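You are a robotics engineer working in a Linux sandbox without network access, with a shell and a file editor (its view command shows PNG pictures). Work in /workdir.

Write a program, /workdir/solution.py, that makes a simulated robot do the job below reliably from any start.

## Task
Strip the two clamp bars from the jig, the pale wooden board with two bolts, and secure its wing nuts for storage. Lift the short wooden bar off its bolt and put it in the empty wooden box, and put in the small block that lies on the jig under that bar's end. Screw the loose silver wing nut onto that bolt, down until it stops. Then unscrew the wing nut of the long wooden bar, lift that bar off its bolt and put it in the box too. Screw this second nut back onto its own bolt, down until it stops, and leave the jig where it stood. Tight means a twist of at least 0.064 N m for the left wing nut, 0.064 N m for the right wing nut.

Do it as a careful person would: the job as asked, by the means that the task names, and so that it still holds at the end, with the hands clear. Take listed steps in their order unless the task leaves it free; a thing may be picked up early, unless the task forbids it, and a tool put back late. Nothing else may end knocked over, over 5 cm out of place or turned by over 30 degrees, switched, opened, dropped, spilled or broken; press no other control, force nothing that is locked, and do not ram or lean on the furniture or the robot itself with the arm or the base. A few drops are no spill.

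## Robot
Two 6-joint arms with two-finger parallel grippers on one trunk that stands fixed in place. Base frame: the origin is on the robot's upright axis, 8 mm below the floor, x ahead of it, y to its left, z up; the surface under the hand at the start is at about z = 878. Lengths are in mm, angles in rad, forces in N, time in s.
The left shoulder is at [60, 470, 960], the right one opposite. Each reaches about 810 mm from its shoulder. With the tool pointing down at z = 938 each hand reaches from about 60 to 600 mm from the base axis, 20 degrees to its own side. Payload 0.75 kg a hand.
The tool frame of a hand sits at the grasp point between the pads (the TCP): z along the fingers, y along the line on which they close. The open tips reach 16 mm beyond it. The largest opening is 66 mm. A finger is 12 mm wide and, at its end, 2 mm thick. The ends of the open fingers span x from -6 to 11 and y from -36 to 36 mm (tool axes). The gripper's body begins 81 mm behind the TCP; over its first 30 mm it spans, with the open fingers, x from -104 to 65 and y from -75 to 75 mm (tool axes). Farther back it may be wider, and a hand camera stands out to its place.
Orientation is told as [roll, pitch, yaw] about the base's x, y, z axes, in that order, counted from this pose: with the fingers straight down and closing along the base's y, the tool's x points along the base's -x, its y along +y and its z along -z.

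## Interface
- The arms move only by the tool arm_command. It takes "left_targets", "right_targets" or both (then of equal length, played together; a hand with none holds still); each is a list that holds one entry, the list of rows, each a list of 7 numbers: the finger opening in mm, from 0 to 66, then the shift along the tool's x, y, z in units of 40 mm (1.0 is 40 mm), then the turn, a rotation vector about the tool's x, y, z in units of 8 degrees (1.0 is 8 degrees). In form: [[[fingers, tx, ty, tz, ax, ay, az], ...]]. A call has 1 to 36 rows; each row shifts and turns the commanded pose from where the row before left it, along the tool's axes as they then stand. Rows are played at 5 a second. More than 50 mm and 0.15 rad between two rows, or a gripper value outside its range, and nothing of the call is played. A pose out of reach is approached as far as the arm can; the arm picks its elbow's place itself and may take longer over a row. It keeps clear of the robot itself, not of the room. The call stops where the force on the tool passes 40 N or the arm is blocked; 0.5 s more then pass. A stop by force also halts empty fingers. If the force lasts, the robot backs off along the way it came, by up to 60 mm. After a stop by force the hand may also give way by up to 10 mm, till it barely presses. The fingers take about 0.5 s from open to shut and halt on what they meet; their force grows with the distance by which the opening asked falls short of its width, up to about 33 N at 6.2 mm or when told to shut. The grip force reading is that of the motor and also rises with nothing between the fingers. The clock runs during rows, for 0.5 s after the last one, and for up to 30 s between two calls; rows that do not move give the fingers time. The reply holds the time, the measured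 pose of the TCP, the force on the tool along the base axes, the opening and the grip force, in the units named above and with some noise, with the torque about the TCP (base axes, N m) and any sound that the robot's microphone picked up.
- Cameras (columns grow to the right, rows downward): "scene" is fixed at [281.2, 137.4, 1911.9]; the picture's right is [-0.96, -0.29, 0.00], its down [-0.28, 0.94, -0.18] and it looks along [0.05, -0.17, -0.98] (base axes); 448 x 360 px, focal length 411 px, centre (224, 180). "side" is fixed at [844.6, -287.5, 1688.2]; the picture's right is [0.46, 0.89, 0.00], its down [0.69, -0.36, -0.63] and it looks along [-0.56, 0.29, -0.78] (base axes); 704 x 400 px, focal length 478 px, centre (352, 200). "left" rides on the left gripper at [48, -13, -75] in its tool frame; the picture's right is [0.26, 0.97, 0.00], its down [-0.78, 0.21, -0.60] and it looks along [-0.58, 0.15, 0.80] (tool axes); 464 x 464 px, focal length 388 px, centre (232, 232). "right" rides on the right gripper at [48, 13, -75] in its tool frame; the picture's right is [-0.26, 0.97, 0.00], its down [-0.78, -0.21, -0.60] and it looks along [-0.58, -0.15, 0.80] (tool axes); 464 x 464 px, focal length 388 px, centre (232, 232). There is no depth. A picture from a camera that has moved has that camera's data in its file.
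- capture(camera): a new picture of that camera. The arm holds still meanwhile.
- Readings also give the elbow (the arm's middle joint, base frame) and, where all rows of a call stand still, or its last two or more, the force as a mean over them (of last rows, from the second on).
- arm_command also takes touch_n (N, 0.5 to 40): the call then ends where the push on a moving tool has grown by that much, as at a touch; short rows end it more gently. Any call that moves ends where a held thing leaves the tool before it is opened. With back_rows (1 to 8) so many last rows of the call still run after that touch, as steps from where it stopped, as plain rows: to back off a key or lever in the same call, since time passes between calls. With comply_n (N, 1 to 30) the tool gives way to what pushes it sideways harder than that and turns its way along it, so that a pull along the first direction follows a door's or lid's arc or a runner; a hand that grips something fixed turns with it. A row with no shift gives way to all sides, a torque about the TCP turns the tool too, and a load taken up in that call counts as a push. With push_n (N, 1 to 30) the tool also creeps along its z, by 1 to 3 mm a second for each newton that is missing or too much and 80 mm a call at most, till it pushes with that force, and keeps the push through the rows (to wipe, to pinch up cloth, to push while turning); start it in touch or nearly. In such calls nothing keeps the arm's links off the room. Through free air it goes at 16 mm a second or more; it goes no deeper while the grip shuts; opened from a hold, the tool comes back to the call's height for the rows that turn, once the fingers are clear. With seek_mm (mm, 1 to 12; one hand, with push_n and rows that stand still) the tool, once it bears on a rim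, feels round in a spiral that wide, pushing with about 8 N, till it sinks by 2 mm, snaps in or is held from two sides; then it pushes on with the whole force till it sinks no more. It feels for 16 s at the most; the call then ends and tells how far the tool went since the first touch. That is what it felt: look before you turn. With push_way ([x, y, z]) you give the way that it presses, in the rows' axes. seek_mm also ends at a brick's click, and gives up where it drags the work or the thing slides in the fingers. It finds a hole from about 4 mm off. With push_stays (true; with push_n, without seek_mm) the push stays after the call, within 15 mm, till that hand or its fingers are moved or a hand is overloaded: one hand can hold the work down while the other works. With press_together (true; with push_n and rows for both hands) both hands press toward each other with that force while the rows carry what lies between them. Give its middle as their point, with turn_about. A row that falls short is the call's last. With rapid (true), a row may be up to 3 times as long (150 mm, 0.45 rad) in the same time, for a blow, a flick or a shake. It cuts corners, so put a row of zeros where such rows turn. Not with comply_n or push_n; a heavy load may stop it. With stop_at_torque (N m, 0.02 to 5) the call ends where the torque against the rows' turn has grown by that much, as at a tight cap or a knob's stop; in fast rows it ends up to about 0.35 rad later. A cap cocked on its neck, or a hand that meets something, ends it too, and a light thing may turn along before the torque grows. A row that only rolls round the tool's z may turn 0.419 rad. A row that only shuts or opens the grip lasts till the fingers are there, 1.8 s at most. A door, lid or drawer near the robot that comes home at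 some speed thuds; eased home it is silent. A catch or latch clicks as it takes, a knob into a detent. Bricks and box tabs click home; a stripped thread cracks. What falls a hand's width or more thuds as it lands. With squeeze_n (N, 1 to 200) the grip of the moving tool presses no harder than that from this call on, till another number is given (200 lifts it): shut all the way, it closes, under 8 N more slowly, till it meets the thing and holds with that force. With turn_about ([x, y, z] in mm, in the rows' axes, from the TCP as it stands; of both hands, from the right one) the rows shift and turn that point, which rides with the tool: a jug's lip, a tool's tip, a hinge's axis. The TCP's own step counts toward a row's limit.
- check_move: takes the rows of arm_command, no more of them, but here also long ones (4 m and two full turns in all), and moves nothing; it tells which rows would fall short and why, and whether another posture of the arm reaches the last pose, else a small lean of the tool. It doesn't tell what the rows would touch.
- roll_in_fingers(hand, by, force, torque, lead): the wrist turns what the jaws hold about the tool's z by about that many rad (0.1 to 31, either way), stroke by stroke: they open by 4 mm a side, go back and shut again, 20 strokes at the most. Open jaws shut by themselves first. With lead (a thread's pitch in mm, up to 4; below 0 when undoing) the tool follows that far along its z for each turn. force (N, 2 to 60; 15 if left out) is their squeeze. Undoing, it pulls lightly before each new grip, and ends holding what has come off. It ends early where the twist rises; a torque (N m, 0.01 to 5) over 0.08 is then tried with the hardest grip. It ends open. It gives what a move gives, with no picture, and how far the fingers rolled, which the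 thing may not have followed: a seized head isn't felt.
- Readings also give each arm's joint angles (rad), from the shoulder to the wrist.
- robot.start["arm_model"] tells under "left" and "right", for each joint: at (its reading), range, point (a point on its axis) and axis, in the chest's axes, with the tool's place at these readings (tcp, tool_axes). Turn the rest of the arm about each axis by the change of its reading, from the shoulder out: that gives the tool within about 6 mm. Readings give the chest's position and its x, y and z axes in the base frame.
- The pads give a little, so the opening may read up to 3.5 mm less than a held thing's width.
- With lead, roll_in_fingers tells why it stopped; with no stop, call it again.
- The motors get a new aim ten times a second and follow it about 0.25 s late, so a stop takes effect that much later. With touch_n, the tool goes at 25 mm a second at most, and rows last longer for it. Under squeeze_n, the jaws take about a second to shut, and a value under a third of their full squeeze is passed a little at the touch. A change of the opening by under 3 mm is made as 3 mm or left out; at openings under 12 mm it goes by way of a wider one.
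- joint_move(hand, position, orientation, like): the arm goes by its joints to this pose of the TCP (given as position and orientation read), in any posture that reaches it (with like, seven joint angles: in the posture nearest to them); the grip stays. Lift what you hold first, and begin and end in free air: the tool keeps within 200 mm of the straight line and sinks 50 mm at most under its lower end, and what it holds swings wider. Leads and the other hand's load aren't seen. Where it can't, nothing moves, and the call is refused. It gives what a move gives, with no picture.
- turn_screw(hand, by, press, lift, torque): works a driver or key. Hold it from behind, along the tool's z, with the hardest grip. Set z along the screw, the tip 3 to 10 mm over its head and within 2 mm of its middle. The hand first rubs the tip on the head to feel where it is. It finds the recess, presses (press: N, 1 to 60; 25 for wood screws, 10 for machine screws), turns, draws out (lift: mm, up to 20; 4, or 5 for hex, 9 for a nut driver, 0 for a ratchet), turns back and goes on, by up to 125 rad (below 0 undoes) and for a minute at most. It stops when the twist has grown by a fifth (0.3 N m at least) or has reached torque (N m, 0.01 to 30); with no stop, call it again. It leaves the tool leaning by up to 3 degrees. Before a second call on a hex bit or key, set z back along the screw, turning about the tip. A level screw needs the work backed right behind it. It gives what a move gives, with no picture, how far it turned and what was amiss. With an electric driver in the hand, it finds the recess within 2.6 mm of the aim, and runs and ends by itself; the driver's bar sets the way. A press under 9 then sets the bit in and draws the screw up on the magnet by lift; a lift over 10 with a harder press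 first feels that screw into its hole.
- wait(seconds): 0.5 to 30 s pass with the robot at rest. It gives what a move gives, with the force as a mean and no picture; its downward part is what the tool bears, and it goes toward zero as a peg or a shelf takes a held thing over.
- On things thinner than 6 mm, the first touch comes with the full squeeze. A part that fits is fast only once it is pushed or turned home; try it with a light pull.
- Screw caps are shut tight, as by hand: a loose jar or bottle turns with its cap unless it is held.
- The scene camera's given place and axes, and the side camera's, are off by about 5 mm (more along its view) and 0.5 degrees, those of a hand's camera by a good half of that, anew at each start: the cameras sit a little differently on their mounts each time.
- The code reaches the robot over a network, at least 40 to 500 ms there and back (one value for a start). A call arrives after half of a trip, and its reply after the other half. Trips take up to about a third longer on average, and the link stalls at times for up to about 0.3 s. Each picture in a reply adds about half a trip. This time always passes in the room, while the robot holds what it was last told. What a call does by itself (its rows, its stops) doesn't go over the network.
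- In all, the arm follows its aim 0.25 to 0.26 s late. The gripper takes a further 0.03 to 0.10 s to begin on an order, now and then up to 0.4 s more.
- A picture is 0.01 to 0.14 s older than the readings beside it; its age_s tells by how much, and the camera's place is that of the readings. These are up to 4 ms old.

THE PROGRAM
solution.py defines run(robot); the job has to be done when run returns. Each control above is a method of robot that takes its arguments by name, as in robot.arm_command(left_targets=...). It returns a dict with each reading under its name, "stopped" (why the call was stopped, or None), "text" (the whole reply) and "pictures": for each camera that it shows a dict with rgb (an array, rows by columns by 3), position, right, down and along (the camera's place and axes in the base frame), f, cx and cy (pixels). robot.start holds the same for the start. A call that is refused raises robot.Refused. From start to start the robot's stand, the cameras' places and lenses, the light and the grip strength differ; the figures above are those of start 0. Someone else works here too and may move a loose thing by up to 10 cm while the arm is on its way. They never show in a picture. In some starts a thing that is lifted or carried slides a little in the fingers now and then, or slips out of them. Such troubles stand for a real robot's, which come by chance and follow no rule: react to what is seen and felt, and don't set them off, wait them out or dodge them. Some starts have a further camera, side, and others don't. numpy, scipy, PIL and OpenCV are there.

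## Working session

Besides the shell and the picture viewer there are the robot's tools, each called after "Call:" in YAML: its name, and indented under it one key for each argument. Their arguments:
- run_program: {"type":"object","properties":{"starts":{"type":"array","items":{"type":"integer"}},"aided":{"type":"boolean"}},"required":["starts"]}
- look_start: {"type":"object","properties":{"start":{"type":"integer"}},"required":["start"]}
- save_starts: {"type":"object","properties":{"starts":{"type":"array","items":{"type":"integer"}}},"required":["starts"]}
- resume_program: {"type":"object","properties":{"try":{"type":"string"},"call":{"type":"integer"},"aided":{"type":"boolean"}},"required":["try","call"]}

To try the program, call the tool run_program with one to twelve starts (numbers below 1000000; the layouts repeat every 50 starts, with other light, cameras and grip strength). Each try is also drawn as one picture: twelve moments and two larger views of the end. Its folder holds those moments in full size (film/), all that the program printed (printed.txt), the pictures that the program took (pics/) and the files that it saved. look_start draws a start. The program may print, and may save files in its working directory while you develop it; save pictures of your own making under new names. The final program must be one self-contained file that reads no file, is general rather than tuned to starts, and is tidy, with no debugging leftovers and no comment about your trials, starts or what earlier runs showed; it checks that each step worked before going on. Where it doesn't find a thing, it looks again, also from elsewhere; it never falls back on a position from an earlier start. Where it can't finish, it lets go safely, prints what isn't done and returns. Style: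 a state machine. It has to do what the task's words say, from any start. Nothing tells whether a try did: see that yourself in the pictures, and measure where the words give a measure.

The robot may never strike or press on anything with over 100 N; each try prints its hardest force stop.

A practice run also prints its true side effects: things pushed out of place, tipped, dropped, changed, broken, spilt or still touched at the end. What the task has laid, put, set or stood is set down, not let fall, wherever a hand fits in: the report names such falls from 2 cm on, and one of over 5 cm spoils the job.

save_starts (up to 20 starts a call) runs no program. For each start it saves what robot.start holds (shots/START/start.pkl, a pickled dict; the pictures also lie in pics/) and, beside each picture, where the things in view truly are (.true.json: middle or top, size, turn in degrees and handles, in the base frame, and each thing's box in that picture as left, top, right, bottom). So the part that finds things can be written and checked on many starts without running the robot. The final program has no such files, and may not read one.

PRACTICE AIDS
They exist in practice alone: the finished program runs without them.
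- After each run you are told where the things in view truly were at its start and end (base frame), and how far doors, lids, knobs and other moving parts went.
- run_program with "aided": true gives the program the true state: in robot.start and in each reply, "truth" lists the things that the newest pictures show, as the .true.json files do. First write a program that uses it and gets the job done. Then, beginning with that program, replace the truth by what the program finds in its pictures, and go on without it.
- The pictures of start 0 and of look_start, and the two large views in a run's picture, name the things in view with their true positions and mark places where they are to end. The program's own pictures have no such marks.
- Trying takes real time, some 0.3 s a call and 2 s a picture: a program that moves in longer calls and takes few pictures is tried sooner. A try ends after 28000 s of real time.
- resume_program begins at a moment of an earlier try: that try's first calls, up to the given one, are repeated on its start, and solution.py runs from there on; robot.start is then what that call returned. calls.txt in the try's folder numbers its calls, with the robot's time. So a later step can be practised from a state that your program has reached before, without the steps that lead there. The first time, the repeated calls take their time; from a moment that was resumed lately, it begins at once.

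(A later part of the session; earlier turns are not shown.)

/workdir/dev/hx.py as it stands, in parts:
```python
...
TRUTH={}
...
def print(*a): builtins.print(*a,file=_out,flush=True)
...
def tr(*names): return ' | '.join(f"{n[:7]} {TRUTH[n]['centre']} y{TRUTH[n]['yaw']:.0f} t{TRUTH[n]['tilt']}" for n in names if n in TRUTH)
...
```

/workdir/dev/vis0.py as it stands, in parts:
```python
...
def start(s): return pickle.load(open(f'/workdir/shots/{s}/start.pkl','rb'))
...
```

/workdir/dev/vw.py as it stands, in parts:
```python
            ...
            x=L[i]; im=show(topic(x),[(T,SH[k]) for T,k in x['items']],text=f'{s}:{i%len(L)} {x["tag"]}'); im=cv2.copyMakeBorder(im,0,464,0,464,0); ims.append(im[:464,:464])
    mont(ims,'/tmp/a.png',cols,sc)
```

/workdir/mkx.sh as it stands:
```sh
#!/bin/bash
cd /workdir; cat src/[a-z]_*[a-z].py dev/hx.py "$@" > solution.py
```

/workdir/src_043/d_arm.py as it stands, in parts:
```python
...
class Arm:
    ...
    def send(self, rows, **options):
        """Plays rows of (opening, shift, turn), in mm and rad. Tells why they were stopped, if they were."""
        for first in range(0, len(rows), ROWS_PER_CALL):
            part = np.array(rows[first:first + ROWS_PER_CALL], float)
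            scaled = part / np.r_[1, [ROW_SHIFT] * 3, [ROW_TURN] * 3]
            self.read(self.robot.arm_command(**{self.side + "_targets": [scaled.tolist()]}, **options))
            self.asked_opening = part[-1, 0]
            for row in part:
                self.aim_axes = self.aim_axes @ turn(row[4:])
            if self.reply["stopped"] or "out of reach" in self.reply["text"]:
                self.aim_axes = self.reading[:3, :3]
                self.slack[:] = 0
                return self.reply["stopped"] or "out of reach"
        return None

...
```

Call:
run_program:
  starts: [500,502,505,509,514,515,520,523,535,545,547,549]

```text
start 500: the program ran to its end; ended at 2163 s after 1265 calls; force stops 1, the hardest at 40 N; side effects: none; picture: runs/043_start500/film.png
truly, at the start (base frame, mm): short hold-down bar middle [405.0, 2.0, 912.0], turned -34.0 degrees; kit box top [435.0, -195.0, 883.0], turned -93.0 degrees; heel block middle [418.0, -24.0, 901.0], turned -62.0 degrees; small parts jig middle [427.0, 135.0, 912.0], turned -93.0 degrees; long hold-down bar middle [418.0, 104.0, 900.0], turned -39.0 degrees; right wing nut middle [310.0, -90.0, 886.0], turned -93.0 degrees; left wing nut middle [420.0, 101.0, 928.0], turned -93.0 degrees; kit box middle [435.0, -195.0, 908.0], turned -93.0 degrees; pine offcut middle [574.0, -270.0, 888.0], turned -128.0 degrees; pine offcut middle [580.0, -317.0, 885.0], turned -11.0 degrees
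truly, at the end (base frame, mm): short hold-down bar middle [444.0, -234.0, 889.0], turned 73.0 degrees; kit box top [435.0, -195.0, 883.0], turned -93.0 degrees; heel block middle [403.0, -121.0, 890.0], turned 177.0 degrees; small parts jig middle [422.0, 136.0, 912.0], turned -92.0 degrees; long hold-down bar middle [423.0, -167.0, 889.0], turned -116.0 degrees; kit box middle [435.0, -195.0, 908.0], turned -93.0 degrees; left wing nut middle [415.0, 102.0, 928.0], turned 54.0 degrees; pine offcut middle [569.0, -362.0, 885.0], turned -136.0 degrees; pine offcut middle [580.0, -317.0, 885.0], turned -11.0 degrees; pine offcut middle [574.0, -270.0, 888.0], turned -128.0 degrees; sanding block middle [570.0, -542.0, 893.0], turned -85.0 degrees; right wing nut middle [398.0, 4.0, 927.0], turned -94.0 degrees
truly, parts that move: top table drawer slides from 0 (shut) to 380 (open) mm: 54.3 at the start, 54.3 to 54.3 on the way, 54.3 at the end
setback while trying to screw the loose nut down: the right wing nut slipped out of the hand

start 502: the program ran to its end; ended at 2443 s after 1411 calls; force stops 0; side effects: none; picture: runs/043_start502/film.png
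truly, at the start (base frame, mm): short hold-down bar middle [428.0, 16.0, 897.0], turned -26.0 degrees; kit box top [486.0, -176.0, 868.0], turned -85.0 degrees; heel block middle [445.0, -8.0, 887.0], turned -54.0 degrees; small parts jig middle [431.0, 151.0, 898.0], turned -85.0 degrees; long hold-down bar middle [427.0, 118.0, 885.0], turned -31.0 degrees; right wing nut middle [347.0, -89.0, 871.0], turned -85.0 degrees; left wing nut middle [429.0, 116.0, 914.0], turned -85.0 degrees; kit box middle [486.0, -176.0, 893.0], turned -85.0 degrees
truly, at the end (base frame, mm): short hold-down bar middle [496.0, -215.0, 874.0], turned -99.0 degrees; kit box top [486.0, -176.0, 868.0], turned -85.0 degrees; heel block middle [438.0, -123.0, 876.0], turned -85.0 degrees; small parts jig middle [432.0, 150.0, 898.0], turned -86.0 degrees; long hold-down bar middle [473.0, -150.0, 874.0], turned -107.0 degrees; left wing nut middle [428.0, 116.0, 914.0], turned 56.0 degrees; kit box middle [486.0, -176.0, 893.0], turned -85.0 degrees; right wing nut middle [422.0, 17.0, 913.0], turned 158.0 degrees; pine offcut middle [642.0, -321.0, 871.0], turned -128.0 degrees; pine offcut middle [646.0, -276.0, 871.0], turned -3.0 degrees; pine offcut middle [636.0, -232.0, 871.0], turned -120.0 degrees
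setback while trying to screw the loose nut down: the right wing nut is nowhere to be seen
setback while trying to screw the loose nut down: the right wing nut is nowhere to be seen
setback while trying to screw the loose nut down: the right wing nut is nowhere to be seen

start 505: the program ran to its end; ended at 1941 s after 1133 calls; force stops 0; side effects: none; picture: runs/043_start505/film.png
truly, at the start (base frame, mm): short hold-down bar middle [381.0, 12.0, 898.0], turned -35.0 degrees; kit box top [408.0, -186.0, 869.0], turned -93.0 degrees; heel block middle [393.0, -14.0, 888.0], turned -63.0 degrees; small parts jig middle [404.0, 145.0, 899.0], turned -93.0 degrees; long hold-down bar middle [395.0, 113.0, 886.0], turned -40.0 degrees; right wing nut middle [284.0, -78.0, 872.0], turned -93.0 degrees; kit box middle [408.0, -186.0, 894.0], turned -93.0 degrees; left wing nut middle [396.0, 111.0, 915.0], turned -93.0 degrees; pine offcut middle [547.0, -264.0, 871.0], turned -128.0 degrees; pine offcut middle [551.0, -309.0, 871.0], turned -12.0 degrees; pine offcut middle [539.0, -354.0, 871.0], turned -137.0 degrees
truly, at the end (base frame, mm): short hold-down bar middle [411.0, -229.0, 875.0], turned -108.0 degrees; kit box top [407.0, -185.0, 869.0], turned -93.0 degrees; heel block middle [371.0, -112.0, 876.0], turned 177.0 degrees; small parts jig middle [402.0, 148.0, 899.0], turned -92.0 degrees; long hold-down bar middle [392.0, -157.0, 875.0], turned -116.0 degrees; kit box middle [407.0, -185.0, 894.0], turned -93.0 degrees; left wing nut middle [395.0, 114.0, 915.0], turned -173.0 degrees; pine offcut middle [539.0, -354.0, 871.0], turned -137.0 degrees; pine offcut middle [551.0, -309.0, 871.0], turned -12.0 degrees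; pine offcut middle [547.0, -264.0, 871.0], turned -128.0 degrees; sanding block middle [537.0, -534.0, 879.0], turned -85.0 degrees; right wing nut middle [377.0, 16.0, 914.0], turned 143.0 degrees

start 509: the program ran to its end; ended at 1747 s after 1187 calls; force stops 0; side effects: none; picture: runs/043_start509/film.png
truly, at the start (base frame, mm): short hold-down bar middle [419.0, 22.0, 904.0], turned -26.0 degrees; kit box top [474.0, -170.0, 875.0], turned -85.0 degrees; heel block middle [435.0, -2.0, 894.0], turned -55.0 degrees; small parts jig middle [423.0, 157.0, 905.0], turned -85.0 degrees; long hold-down bar middle [418.0, 124.0, 892.0], turned -31.0 degrees; left wing nut middle [420.0, 122.0, 921.0], turned -85.0 degrees; right wing nut middle [336.0, -81.0, 878.0], turned -85.0 degrees; kit box middle [474.0, -170.0, 900.0], turned -85.0 degrees
truly, at the end (base frame, mm): short hold-down bar middle [486.0, -210.0, 881.0], turned -103.0 degrees; kit box top [468.0, -170.0, 875.0], turned -86.0 degrees; heel block middle [426.0, -115.0, 883.0], turned -86.0 degrees; small parts jig middle [422.0, 154.0, 905.0], turned -85.0 degrees; long hold-down bar middle [455.0, -147.0, 881.0], turned -100.0 degrees; left wing nut middle [419.0, 119.0, 921.0], turned 36.0 degrees; kit box middle [468.0, -170.0, 900.0], turned -86.0 degrees; right wing nut middle [415.0, 20.0, 920.0], turned -9.0 degrees; pine offcut middle [629.0, -317.0, 878.0], turned -128.0 degrees; pine offcut middle [634.0, -272.0, 878.0], turned -4.0 degrees; pine offcut middle [621.0, -226.0, 880.0], turned -120.0 degrees

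start 514: the program ran to its end; ended at 1840 s after 1184 calls; force stops 0; side effects: none; picture: runs/043_start514/film.png
truly, at the start (base frame, mm): short hold-down bar middle [440.0, 8.0, 910.0], turned -32.0 degrees; kit box top [476.0, -189.0, 880.0], turned -91.0 degrees; heel block middle [454.0, -18.0, 899.0], turned -61.0 degrees; small parts jig middle [458.0, 142.0, 910.0], turned -91.0 degrees; long hold-down bar middle [450.0, 110.0, 897.0], turned -37.0 degrees; left wing nut middle [452.0, 107.0, 926.0], turned -91.0 degrees; right wing nut middle [348.0, -87.0, 884.0], turned -91.0 degrees; kit box middle [476.0, -189.0, 905.0], turned -91.0 degrees; pine offcut middle [621.0, -258.0, 886.0], turned 144.0 degrees
truly, at the end (base frame, mm): short hold-down bar middle [490.0, -224.0, 887.0], turned 75.0 degrees; kit box top [476.0, -188.0, 880.0], turned -91.0 degrees; heel block middle [436.0, -115.0, 888.0], turned -41.0 degrees; small parts jig middle [453.0, 142.0, 910.0], turned -91.0 degrees; long hold-down bar middle [458.0, -159.0, 887.0], turned -107.0 degrees; kit box middle [476.0, -188.0, 905.0], turned -91.0 degrees; left wing nut middle [446.0, 108.0, 926.0], turned 34.0 degrees; pine offcut middle [615.0, -351.0, 883.0], turned -134.0 degrees; pine offcut middle [625.0, -306.0, 883.0], turned -10.0 degrees; pine offcut middle [621.0, -258.0, 886.0], turned 144.0 degrees; right wing nut middle [432.0, 10.0, 925.0], turned -20.0 degrees; sanding block middle [621.0, -531.0, 890.0], turned -83.0 degrees
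truly, parts that move: mitre gauge head turns from 0 (shut) to 60 (open) degrees: -0 at the start, -0 to -0 on the way, -0 at the end

start 515: the program ran to its end; ended at 2116 s after 1401 calls; force stops 1, the hardest at 40 N; side effects: kit box was pushed out of place; picture: runs/043_start515/film.png
truly, at the start (base frame, mm): short hold-down bar middle [532.0, -61.0, 910.0], turned -32.0 degrees; kit box top [570.0, -258.0, 880.0], turned -90.0 degrees; heel block middle [546.0, -87.0, 899.0], turned -60.0 degrees; small parts jig middle [549.0, 72.0, 910.0], turned -90.0 degrees; long hold-down bar middle [541.0, 40.0, 897.0], turned -37.0 degrees; right wing nut middle [440.0, -157.0, 884.0], turned -90.0 degrees; left wing nut middle [543.0, 38.0, 926.0], turned -90.0 degrees; kit box middle [570.0, -258.0, 905.0], turned -90.0 degrees
truly, at the end (base frame, mm): short hold-down bar middle [616.0, -334.0, 887.0], turned 66.0 degrees; kit box top [605.0, -295.0, 880.0], turned -99.0 degrees; heel block middle [580.0, -222.0, 888.0], turned 171.0 degrees; small parts jig middle [551.0, 70.0, 910.0], turned -90.0 degrees; long hold-down bar middle [595.0, -291.0, 887.0], turned 66.0 degrees; kit box middle [605.0, -295.0, 905.0], turned -99.0 degrees; right wing nut middle [532.0, -63.0, 925.0], turned -91.0 degrees
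truly, parts that move: mitre gauge head turns from 0 (shut) to 60 (open) degrees: -0 at the start, -0 to -0 on the way, -0 at the end; mitre lock knob turns from 0 (shut) to 120 (open) degrees: -0 at the start, -0 to -0 on the way, -0 at the end

start 520: the program ran to its end; ended at 2142 s after 1286 calls; force stops 0; side effects: none; picture: runs/043_start520/film.png
truly, at the start (base frame, mm): short hold-down bar middle [486.0, 73.0, 908.0], turned -35.0 degrees; kit box top [511.0, -125.0, 879.0], turned -94.0 degrees; heel block middle [498.0, 47.0, 897.0], turned -64.0 degrees; small parts jig middle [511.0, 206.0, 908.0], turned -94.0 degrees; long hold-down bar middle [501.0, 174.0, 895.0], turned -40.0 degrees; right wing nut middle [388.0, -17.0, 882.0], turned -94.0 degrees; left wing nut middle [502.0, 172.0, 924.0], turned -94.0 degrees; kit box middle [511.0, -125.0, 904.0], turned -94.0 degrees
truly, at the end (base frame, mm): short hold-down bar middle [518.0, -166.0, 885.0], turned -108.0 degrees; kit box top [511.0, -125.0, 879.0], turned -94.0 degrees; heel block middle [544.0, -79.0, 886.0], turned -138.0 degrees; small parts jig middle [513.0, 207.0, 908.0], turned -96.0 degrees; long hold-down bar middle [497.0, -99.0, 885.0], turned -100.0 degrees; left wing nut middle [503.0, 173.0, 924.0], turned 67.0 degrees; right wing nut middle [480.0, 77.0, 923.0], turned 169.0 degrees; kit box middle [511.0, -125.0, 904.0], turned -94.0 degrees; pine offcut middle [642.0, -294.0, 881.0], turned -137.0 degrees; pine offcut middle [654.0, -250.0, 881.0], turned -13.0 degrees
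truly, parts that move: mitre gauge head turns from 0 (shut) to 60 (open) degrees: -0 at the start, -0 to -0 on the way, -0 at the end; mitre lock knob turns from 0 (shut) to 120 (open) degrees: -0 at the start, -0 to -0 on the way, -0 at the end
setback while trying to screw the second nut back down: the fingers did not close on the left wing nut

start 523: the program ran to its end; ended at 2042 s after 1372 calls; force stops 2, the hardest at 40 N; side effects: none; picture: runs/043_start523/film.png
truly, at the start (base frame, mm): short hold-down bar middle [479.0, -36.0, 913.0], turned -37.0 degrees; kit box top [498.0, -235.0, 884.0], turned -96.0 degrees; heel block middle [491.0, -63.0, 903.0], turned -65.0 degrees; small parts jig middle [508.0, 95.0, 914.0], turned -96.0 degrees; long hold-down bar middle [497.0, 64.0, 901.0], turned -42.0 degrees; right wing nut middle [379.0, -123.0, 887.0], turned -96.0 degrees; left wing nut middle [499.0, 61.0, 930.0], turned -96.0 degrees; kit box middle [498.0, -235.0, 909.0], turned -96.0 degrees
truly, at the end (base frame, mm): short hold-down bar middle [505.0, -279.0, 890.0], turned 70.0 degrees; kit box top [498.0, -238.0, 884.0], turned -96.0 degrees; heel block middle [464.0, -161.0, 891.0], turned -5.0 degrees; small parts jig middle [508.0, 94.0, 914.0], turned -95.0 degrees; long hold-down bar middle [487.0, -215.0, 890.0], turned 62.0 degrees; kit box middle [498.0, -238.0, 909.0], turned -96.0 degrees; pine offcut middle [623.0, -409.0, 886.0], turned -139.0 degrees; pine offcut middle [637.0, -365.0, 886.0], turned -15.0 degrees; pine offcut middle [632.0, -317.0, 889.0], turned -131.0 degrees; right wing nut middle [477.0, -37.0, 929.0], turned -107.0 degrees; left wing nut middle [499.0, 60.0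, 930.0], turned -126.0 degrees; sanding block middle [614.0, -589.0, 894.0], turned -88.0 degrees
truly, parts that move: mitre gauge head turns from 0 (shut) to 60 (open) degrees: -0 at the start, -0 to -0 on the way, -0 at the end

start 535: the program ran to its end; ended at 2390 s after 1414 calls; force stops 2, the hardest at 40 N; side effects: none; picture: runs/043_start535/film.png
truly, at the start (base frame, mm): short hold-down bar middle [460.0, -51.0, 907.0], turned -38.0 degrees; kit box top [476.0, -250.0, 878.0], turned -97.0 degrees; heel block middle [471.0, -78.0, 896.0], turned -66.0 degrees; small parts jig middle [491.0, 80.0, 907.0], turned -97.0 degrees; long hold-down bar middle [480.0, 49.0, 895.0], turned -43.0 degrees; left wing nut middle [481.0, 47.0, 923.0], turned -97.0 degrees; right wing nut middle [358.0, -136.0, 881.0], turned -97.0 degrees; kit box middle [476.0, -250.0, 903.0], turned -97.0 degrees
truly, at the end (base frame, mm): short hold-down bar middle [479.0, -293.0, 884.0], turned -111.0 degrees; kit box top [476.0, -250.0, 878.0], turned -97.0 degrees; heel block middle [446.0, -175.0, 885.0], turned 174.0 degrees; small parts jig middle [491.0, 83.0, 907.0], turned -96.0 degrees; long hold-down bar middle [464.0, -237.0, 891.0], turned 71.0 degrees; kit box middle [476.0, -250.0, 903.0], turned -97.0 degrees; pine offcut middle [598.0, -425.0, 880.0], turned -140.0 degrees; pine offcut middle [612.0, -382.0, 880.0], turned -15.0 degrees; pine offcut middle [611.0, -336.0, 880.0], turned -132.0 degrees; right wing nut middle [457.0, -47.0, 922.0], turned -91.0 degrees; left wing nut middle [481.0, 49.0, 923.0], turned 65.0 degrees
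truly, parts that move: mitre gauge head turns from 0 (shut) to 60 (open) degrees: -0 at the start, -0 to -0 on the way, -0 at the end; mitre lock knob turns from 0 (shut) to 120 (open) degrees: -0 at the start, -0 to -0 on the way, -0 at the end
setback while trying to put the short bar in the box: the short bar slipped out of the hand
setback while trying to put the long bar in the box: the long bar slipped out of the hand
setback while trying to put the long bar in the box: the long bar is nowhere to be seen

start 545: the program ran to its end; ended at 1961 s after 1232 calls; force stops 0; side effects: none; picture: runs/043_start545/film.png
truly, at the start (base frame, mm): short hold-down bar middle [377.0, 5.0, 911.0], turned -32.0 degrees; kit box top [413.0, -192.0, 882.0], turned -91.0 degrees; heel block middle [390.0, -21.0, 900.0], turned -61.0 degrees; small parts jig middle [395.0, 138.0, 911.0], turned -91.0 degrees; long hold-down bar middle [387.0, 106.0, 898.0], turned -37.0 degrees; left wing nut middle [388.0, 104.0, 927.0], turned -91.0 degrees; right wing nut middle [284.0, -90.0, 885.0], turned -91.0 degrees; kit box middle [413.0, -192.0, 907.0], turned -91.0 degrees; pine offcut middle [556.0, -264.0, 884.0], turned -126.0 degrees; pine offcut middle [561.0, -313.0, 886.0], turned -10.0 degrees; pine offcut middle [552.0, -354.0, 884.0], turned -134.0 degrees
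truly, at the end (base frame, mm): short hold-down bar middle [425.0, -231.0, 888.0], turned -108.0 degrees; kit box top [413.0, -189.0, 882.0], turned -91.0 degrees; heel block middle [383.0, -116.0, 889.0], turned 179.0 degrees; small parts jig middle [393.0, 138.0, 911.0], turned -91.0 degrees; long hold-down bar middle [409.0, -159.0, 888.0], turned -114.0 degrees; kit box middle [413.0, -189.0, 907.0], turned -91.0 degrees; left wing nut middle [387.0, 103.0, 927.0], turned 29.0 degrees; pine offcut middle [552.0, -354.0, 884.0], turned -134.0 degrees; pine offcut middle [561.0, -313.0, 886.0], turned -10.0 degrees; pine offcut middle [556.0, -264.0, 884.0], turned -126.0 degrees; sanding block middle [558.0, -534.0, 892.0], turned -83.0 degrees; right wing nut middle [372.0, 5.0, 926.0], turned 160.0 degrees

start 547: the program ran to its end; ended at 1887 s after 1243 calls; force stops 0; side effects: none; picture: runs/043_start547/film.png
truly, at the start (base frame, mm): short hold-down bar middle [367.0, 45.0, 914.0], turned -30.0 degrees; kit box top [412.0, -150.0, 884.0], turned -88.0 degrees; heel block middle [382.0, 20.0, 903.0], turned -58.0 degrees; small parts jig middle [379.0, 179.0, 914.0], turned -88.0 degrees; long hold-down bar middle [372.0, 147.0, 901.0], turned -35.0 degrees; left wing nut middle [374.0, 145.0, 930.0], turned -88.0 degrees; right wing nut middle [279.0, -54.0, 888.0], turned -88.0 degrees; kit box middle [412.0, -150.0, 909.0], turned -88.0 degrees; pine offcut middle [558.0, -215.0, 887.0], turned -123.0 degrees; pine offcut middle [566.0, -260.0, 887.0], turned -7.0 degrees; pine offcut middle [558.0, -305.0, 887.0], turned -132.0 degrees
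truly, at the end (base frame, mm): short hold-down bar middle [423.0, -189.0, 891.0], turned -103.0 degrees; kit box top [412.0, -150.0, 884.0], turned -88.0 degrees; heel block middle [375.0, -92.0, 892.0], turned -89.0 degrees; small parts jig middle [378.0, 179.0, 914.0], turned -89.0 degrees; long hold-down bar middle [405.0, -128.0, 891.0], turned -111.0 degrees; left wing nut middle [373.0, 145.0, 930.0], turned 40.0 degrees; kit box middle [412.0, -150.0, 909.0], turned -88.0 degrees; pine offcut middle [558.0, -305.0, 887.0], turned -132.0 degrees; pine offcut middle [566.0, -260.0, 887.0], turned -7.0 degrees; right wing nut middle [361.0, 46.0, 929.0], turned 145.0 degrees; sanding block middle [572.0, -485.0, 894.0], turned -80.0 degrees; pine offcut middle [558.0, -215.0, 887.0], turned -123.0 degrees

start 549: the program ran to its end; ended at 1871 s after 1240 calls; force stops 0; side effects: none; picture: runs/043_start549/film.png
truly, at the start (base frame, mm): short hold-down bar middle [383.0, -13.0, 908.0], turned -35.0 degrees; kit box top [411.0, -211.0, 879.0], turned -93.0 degrees; heel block middle [396.0, -39.0, 897.0], turned -63.0 degrees; small parts jig middle [407.0, 120.0, 908.0], turned -93.0 degrees; long hold-down bar middle [398.0, 89.0, 896.0], turned -40.0 degrees; left wing nut middle [399.0, 86.0, 924.0], turned -93.0 degrees; kit box middle [411.0, -211.0, 904.0], turned -93.0 degrees; right wing nut middle [287.0, -103.0, 882.0], turned -93.0 degrees; pine offcut middle [551.0, -289.0, 881.0], turned -128.0 degrees; pine offcut middle [554.0, -334.0, 881.0], turned -12.0 degrees; pine offcut middle [543.0, -378.0, 881.0], turned -137.0 degrees
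truly, at the end (base frame, mm): short hold-down bar middle [413.0, -255.0, 885.0], turned -108.0 degrees; kit box top [409.0, -209.0, 879.0], turned -93.0 degrees; heel block middle [373.0, -140.0, 886.0], turned 176.0 degrees; small parts jig middle [402.0, 119.0, 908.0], turned -92.0 degrees; long hold-down bar middle [392.0, -190.0, 885.0], turned 64.0 degrees; kit box middle [409.0, -209.0, 904.0], turned -93.0 degrees; pine offcut middle [543.0, -378.0, 881.0], turned -137.0 degrees; pine offcut middle [554.0, -334.0, 881.0], turned -12.0 degrees; left wing nut middle [395.0, 85.0, 924.0], turned 34.0 degrees; pine offcut middle [551.0, -289.0, 881.0], turned -128.0 degrees; sanding block middle [541.0, -559.0, 889.0], turned -85.0 degrees; right wing nut middle [377.0, -13.0, 923.0], turned -109.0 degrees
setback while trying to put the short bar in the box: the short bar slipped out of the hand
setback while trying to screw the loose nut down: the right wing nut sits askew in the hand
```

View /workdir/runs/043_start515/film.png

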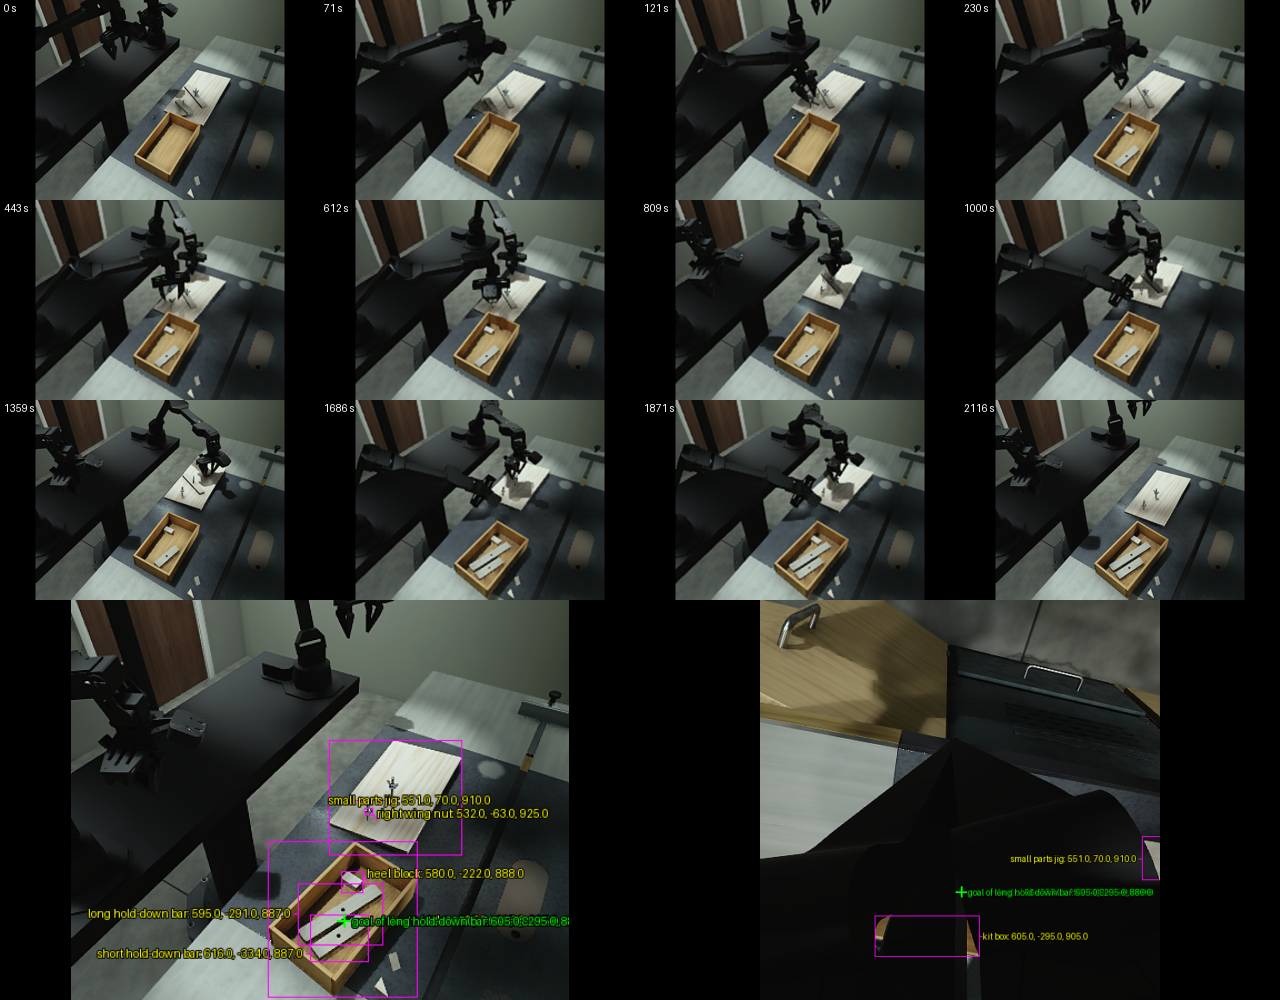

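```bash
cd /workdir; ls runs/043_start515 runs/043_start515/film; ls runs/043_start515/pics | wc -l; ls runs/043_start515/pics | grep scene | tr '\n' ' '; cat runs/043_start515/printed.txt
```

```text
runs/043_start515:
calls.txt
film
film.png
pics
printed.txt
solution.py

runs/043_start515/film:
00_0s.png
01_71s.png
02_121s.png
03_230s.png
04_443s.png
05_612s.png
06_809s.png
07_1000s.png
08_1359s.png
09_1686s.png
10_1871s.png
11_2116s.png
332
000_scene.json 000_scene.png 004_scene.json 004_scene.png 020_scene.json 020_scene.png 021_scene.json 021_scene.png 090_scene.json 090_scene.png 103_scene.json 103_scene.png 128_scene.json 128_scene.png 143_scene.json 143_scene.png 498_scene.json 498_scene.png 928_scene.json 928_scene.png 966_scene.json 966_scene.png 968_scene.json 968_scene.png 980_scene.json 980_scene.png 
```

```bash
cd /workdir && ls runs/043_start515/pics | grep png | sort -n | awk -F_ '$1>920 && $1<1000' | tr '\n' ' '; cat > dev/pm.py <<'E'
import sys,glob,cv2,numpy as np
run,s,cols,w=sys.argv[1],sys.argv[2],int(sys.argv[3]),int(sys.argv[4]); ims=[]
for n in sys.argv[5:]:
    f=glob.glob(f'/workdir/runs/{run}_start{s}/pics/{int(n):03d}_*.png')[0]; im=cv2.imread(f); im=cv2.resize(im,None,fx=w/im.shape[1],fy=w/im.shape[1],interpolation=cv2.INTER_AREA)
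    c=np.zeros((w,w,3),np.uint8); c[:im.shape[0]]=im[:w]; cv2.putText(c,f.split('/')[-1][:-4],(3,14),0,.5,(0,255,255)); ims.append(c)
while len(ims)%cols: ims.append(0*ims[0])
cv2.imwrite('/tmp/a.png',np.vstack([np.hstack(ims[i:i+cols]) for i in range(0,len(ims),cols)]))
E
sed -n 960,1000p runs/043_start515/calls.txt | cut -c1-40 | sed 's/arm_command//' | tr '\n' ';'
```

```text
923_left.png 928_scene.png 932_left.png 934_left.png 938_left.png 945_left.png 954_right.png 959_right.png 966_scene.png 968_scene.png 970_right.png 979_right.png 980_scene.png 984_left.png 986_left.png 991_left.png 960 1499.3 s ;961 1500.3 s ;962 1505.0 s ;963 1505.1 s capture;964 1511.6 s ;965 1513.4 s ;966 1513.5 s capture;967 1515.5 s ;968 1516.7 s ;969 1517.7 s ;970 1518.5 s ;971 1521.2 s ;972 1521.2 s capture;973 1523.7 s ;974 1524.9 s ;975 1526.1 s ;976 1527.0 s ;977 1527.8 s ;978 1529.5 s ;979 1530.4 s ;980 1532.6 s ;981 1535.1 s ;982 1536.3 s ;983 1537.1 s ;984 1539.4 s ;985 1541.8 s ;986 1541.9 s capture;987 1545.0 s ;988 1545.8 s ;989 1548.1 s ;990 1550.5 s ;991 1551.8 s ;992 1552.6 s ;993 1554.8 s ;994 1557.3 s ;995 1557.4 s capture;996 1559.9 s ;997 1561.2 s ;998 1562.2 s ;999 1563.0 s ;1000 1563.9 s ;
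```

```bash
cd /workdir && python dev/pm.py 043 515 3 380 928 966 968 970 979 980
```

```text
(no output)
```

View /tmp/a.png

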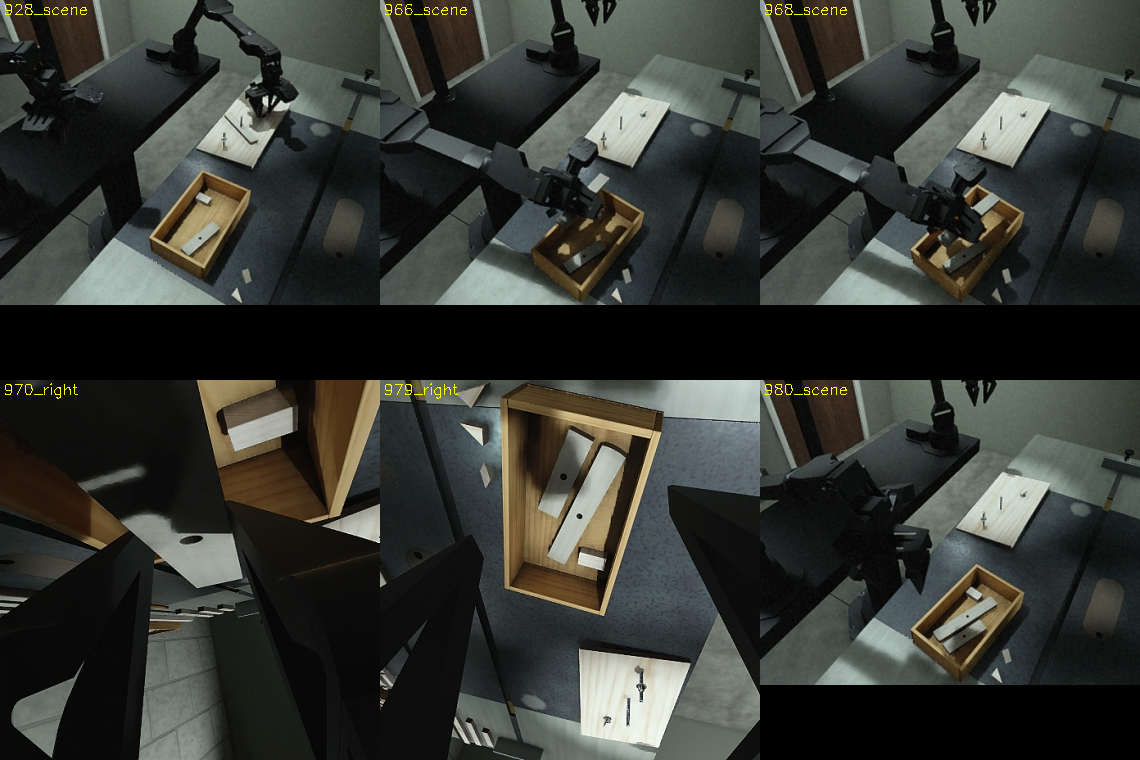

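```bash
cd /workdir && python dev/pm.py 043 515 3 330 932 934 938 945 954 959; sed -n 925,964p runs/043_start515/calls.txt | cut -c1-40 | sed 's/arm_command//' | tr '\n' ';'; cat runs/043_start515/pics/959_right.json | head -c 600
```

```text
925 1451.4 s ;926 1452.6 s ;927 1452.7 s capture;928 1455.5 s ;929 1455.7 s capture;930 1457.2 s ;931 1458.5 s ;932 1459.7 s ;933 1460.7 s ;934 1460.9 s capture;935 1462.8 s ;936 1463.7 s ;937 1464.5 s ;938 1465.6 s ;939 1466.8 s ;940 1468.9 s ;941 1474.7 s ;942 1478.2 s ;943 1480.0 s ;944 1481.1 s ;945 1482.6 s ;946 1484.8 s ;947 1486.1 s ;948 1486.2 s capture;949 1488.5 s ;950 1489.3 s ;951 1490.2 s ;952 1491.0 s ;953 1491.1 s capture;954 1493.2 s ;955 1494.1 s ;956 1494.9 s ;957 1495.8 s ;958 1497.0 s ;959 1498.3 s ;960 1499.3 s ;961 1500.3 s ;962 1505.0 s ;963 1505.1 s capture;964 1511.6 s ;{"position": [376.8, 63.1, 944.4], "right": [-0.06, 0.9864, 0.153], "down": [0.1708, -0.1409, 0.9752], "along": [0.9835, 0.0847, -0.16], "f": 388.5, "cx": 232.0, "cy": 232.0, "age_s": 0.024}
```

View /tmp/a.png

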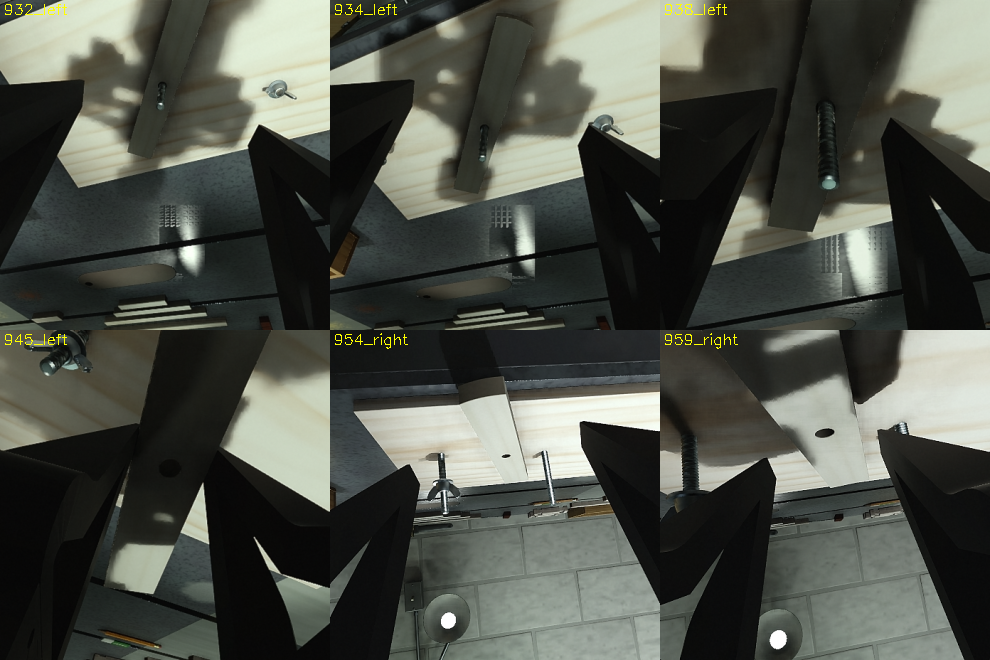

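```bash
cd /workdir && cat > dev/x14.py <<'E'
def main(robot):
    robot.capture(camera='scene'); robot.capture(camera='right')
    print(tr('kit box','long hold-down bar'),TRUTH['long hold-down bar'].get('foot_top_z'),TRUTH['kit box'].get('foot_top_z'),robot.start['right_position'],robot.start['right_orientation'],robot.start['right_joint angles'],robot.start['right_elbow'])
E
./mkx.sh dev/x14.py
```

```text
(no output)
```

Call:
resume_program:
  try: "043_start515"
  call: 961
  aided: true

```text
start 515: the program ran to its end; ended at 1501 s after 2 calls; force stops 1, the hardest at 40 N; side effects: kit box was pushed out of place; jig was pushed out of place; jig is still touched; wing nut is still touched; picture: runs/044_start515/film.png
truly, at the start (base frame, mm): short hold-down bar middle [532.0, -61.0, 910.0], turned -32.0 degrees; kit box top [570.0, -258.0, 880.0], turned -90.0 degrees; heel block middle [546.0, -87.0, 899.0], turned -60.0 degrees; small parts jig middle [549.0, 72.0, 910.0], turned -90.0 degrees; long hold-down bar middle [541.0, 40.0, 897.0], turned -37.0 degrees; right wing nut middle [440.0, -157.0, 884.0], turned -90.0 degrees; left wing nut middle [543.0, 38.0, 926.0], turned -90.0 degrees; kit box middle [570.0, -258.0, 905.0], turned -90.0 degrees
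truly, at the end (base frame, mm): short hold-down bar middle [616.0, -334.0, 887.0], turned 66.0 degrees; kit box top [605.0, -295.0, 880.0], turned -99.0 degrees; heel block middle [580.0, -222.0, 888.0], turned 171.0 degrees; small parts jig middle [503.0, 151.0, 910.0], turned -90.0 degrees; long hold-down bar middle [595.0, -291.0, 887.0], turned 66.0 degrees; left wing nut middle [495.0, 116.0, 953.0], turned -92.0 degrees; right wing nut middle [484.0, 18.0, 925.0], turned -91.0 degrees; kit box middle [605.0, -295.0, 905.0], turned -99.0 degrees; pine offcut middle [715.0, -326.0, 886.0], turned 145.0 degrees; table insert middle [871.0, -79.0, 870.0], turned -90.0 degrees; pine offcut middle [719.0, -374.0, 883.0], turned -9.0 degrees
truly, parts that move: top table drawer slides from 0 (shut) to 380 (open) mm: 0 at the start, 0 to 0 on the way, 0 at the end; mitre gauge head turns from 0 (shut) to 60 (open) degrees: -0 at the start, -0 to -0 on the way, -0 at the end; mitre lock knob turns from 0 (shut) to 120 (open) degrees: -0 at the start, -0 to -0 on the way, -0 at the end
```

```bash
cd /workdir && cat runs/044_start515/out.txt; ls runs/044_start515/pics | tail -4
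```

```text
kit box [605.0, -295.0, 905.0] y-99 t0 | long ho [595.0, -291.0, 887.0] y66 t0 [880.0, 893.0] [875.0, 935.0] [448.0, -20.8, 899.2] [0.707, 0.013, -0.272] [0.74, 0.564, 0.0, 1.459, 0.667, 0.606, 0.559] [215.1, -327.9, 1181.9]
1025_scene.json
1025_scene.png
1026_right.json
1026_right.png
```

```bash
cd /workdir && python - <<'E'
import os
d='runs/043_start515'
c=[l.split()[:2] for l in open(d+'/calls.txt') if 'capture' in l]
p=sorted([f for f in os.listdir(d+'/pics') if f.endswith('png') and not f.startswith('000')],key=lambda f:int(f.split('_')[0]))
print(len(c),len(p))
for a,b in zip(c,p):
    if 925<int(b.split('_')[0])<985: print(a,b)
E
sed -n 893,912p runs/043_start515/calls.txt | cut -c1-40 | sed 's/arm_command//' | tr '\n' ';'
```

```text
162 162
['871', '1358.5'] 928_scene.png
['875', '1364.3'] 932_left.png
['877', '1367.2'] 934_left.png
['881', '1372.5'] 938_left.png
['888', '1384.5'] 945_left.png
['897', '1404.2'] 954_right.png
['902', '1410.2'] 959_right.png
['909', '1424.4'] 966_scene.png
['911', '1426.9'] 968_scene.png
['913', '1429.2'] 970_right.png
['922', '1441.9'] 979_right.png
['923', '1442.7'] 980_scene.png
['927', '1452.7'] 984_left.png
893 1393.2 s ;894 1396.6 s ;895 1401.9 s ;896 1404.2 s ;897 1404.2 s capture;898 1405.8 s ;899 1407.6 s ;900 1409.0 s ;901 1410.0 s ;902 1410.2 s capture;903 1411.8 s ;904 1412.6 s ;905 1413.8 s ;906 1416.0 s ;907 1423.0 s ;908 1424.3 s ;909 1424.4 s capture;910 1426.8 s ;911 1426.9 s capture;912 1429.1 s ;
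```

Call:
resume_program:
  try: "043_start515"
  call: 906
  aided: true

```text
start 515: the program ran to its end; ended at 1416 s after 2 calls; force stops 1, the hardest at 40 N; side effects: jig was pushed out of place; hold down is still touched; picture: runs/045_start515/film.png
truly, at the start (base frame, mm): short hold-down bar middle [532.0, -61.0, 910.0], turned -32.0 degrees; kit box top [570.0, -258.0, 880.0], turned -90.0 degrees; heel block middle [546.0, -87.0, 899.0], turned -60.0 degrees; small parts jig middle [549.0, 72.0, 910.0], turned -90.0 degrees; long hold-down bar middle [541.0, 40.0, 897.0], turned -37.0 degrees; right wing nut middle [440.0, -157.0, 884.0], turned -90.0 degrees; left wing nut middle [543.0, 38.0, 926.0], turned -90.0 degrees; kit box middle [570.0, -258.0, 905.0], turned -90.0 degrees
truly, at the end (base frame, mm): short hold-down bar middle [585.0, -299.0, 887.0], turned 75.0 degrees; kit box top [568.0, -261.0, 880.0], turned -90.0 degrees; heel block middle [533.0, -193.0, 888.0], turned 180.0 degrees; small parts jig middle [501.0, 151.0, 910.0], turned -89.0 degrees; long hold-down bar middle [465.0, 70.0, 980.0], turned 15.0 degrees; right wing nut middle [483.0, 18.0, 925.0], turned -91.0 degrees; left wing nut middle [533.0, 217.0, 902.0], turned 116.0 degrees; kit box middle [568.0, -261.0, 905.0], turned -90.0 degrees
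truly, parts that move: top table drawer slides from 0 (shut) to 380 (open) mm: 0 at the start, 0 to 0 on the way, 0 at the end; mitre gauge head turns from 0 (shut) to 60 (open) degrees: -0 at the start, -0 to -0 on the way, -0 at the end; mitre lock knob turns from 0 (shut) to 120 (open) degrees: -0 at the start, -0 to -0 on the way, -0 at the end
```

```bash
cd /workdir && cat runs/045_start515/out.txt; ls runs/045_start515/pics | tail -4
```

```text
kit box [568.0, -261.0, 905.0] y-90 t0 | long ho [465.0, 70.0, 980.0] y15 t9 [960.0, 1000.0] [875.0, 935.0] [461.5, 67.5, 995.6] [0.084, -0.843, 0.192] [1.087, 0.799, 0.0, 0.766, -0.67, 1.018, 1.052] [179.1, -242.9, 1125.9]
969_scene.json
969_scene.png
970_right.json
970_right.png
```

```bash
cd /workdir && cat dev/hb.py | head -30 | cut -c1-220; ls shots | tr '\n' ' '; ls runs/043_start502/pics | grep png | sort -n | awk -F_ '$1>60 && $1<290' | sed 's/.png//; s/_right/r/; s/_left/l/; s/_scene/s/' | tr '\n' ' '
```

```text
from plan import *
from vw import logs,topic
def jigT(T):
    Q=T['small parts jig']; y=wrap(np.radians(Q['yaw']+90),np.pi); R=turn(UP*y)@BOARD_ON_TABLE[:3,:3]; return pose(np.array(Q['centre'])-R@[0,0,18.],R)
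def truthpose(x,name,h):
    W=x['items'][0][0]@inverse(jigT(x['truth'])); return apply(W,x['truth'][name]['centre'])
if __name__=='__main__':
  rs=[]
  for run,s in [('030',k) for k in(101,104,109,112,115,123,135,140,148,46)]:
    L=logs(run,s)
    for i,x in enumerate(L):
        if x['tag'].startswith('see_again') and len(x['items'])>1 and x['items'][1][1] in('short','long'):
            T,k=x['items'][1]; J=x['items'][0][0]; l=apply(inverse(J),T[:3,3])
            if min(np.hypot(*(l-b)[:2]) for b in BOLTS.values())<20: continue
            P=topic(x); size=SHORT_BAR_SIZE if k=='short' else LONG_BAR_SIZE
            best=max(((F.merit,r,F) for r in(3.1,3.4,3.7,4.0,4.3) for F in [Fit(P,[bore(r,(0,0,12))],T,doubt_about(T,(4,1,.01),(1e-4,)*3),.02,spacing=1).search((5,3,2,1),300).polish()]),key=lambda e:e[0])
            d=apply(inverse(T),best[2].pose[:3,3]); rs.append(f'{k[0]}{best[1]}:{d[0]:.1f},{d[1]:.1f}:{best[0]:.1f}')
  print(*sorted(rs))
0 1 10 11 12 13 14 15 16 17 18 19 2 20 21 22 23 24 25 26 27 28 29 3 30 31 32 33 34 35 36 37 38 39 4 40 41 42 43 44 45 46 47 48 49 5 6 7 8 9 062l 075r 081r 091s 093r 104r 105s 107r 110r 112r 117l 122l 131l 142r 147r 155s 157r 167r 168s 170r 172r 175r 180l 183r 186r 188r 192l 194l 197l 199l 202r 206l 209r 210s 212r 214r 216r 219r 222l 225r 228r 230r 233l 236l 238l 241r 245l 248r 249s 251r 253r 255r 258l 262r 264r 266r 269l 272l 274l 278r 281l 284r 285s 287r 289r 
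```

```bash
cd /workdir && python dev/pm.py 043 502 3 400 172 175 183 186 188 202; ls runs/043_start502/pics | grep png | sort -n | awk -F_ '$1>284 && $1<340' | sed 's/.png//; s/_right/r/; s/_left/l/; s/_scene/s/' | tr '\n' ' '
```

```text
285s 287r 289r 291r 293r 296l 300r 302r 304r 307l 310l 312l 315r 317r 319r 324r 331r 339l 
```

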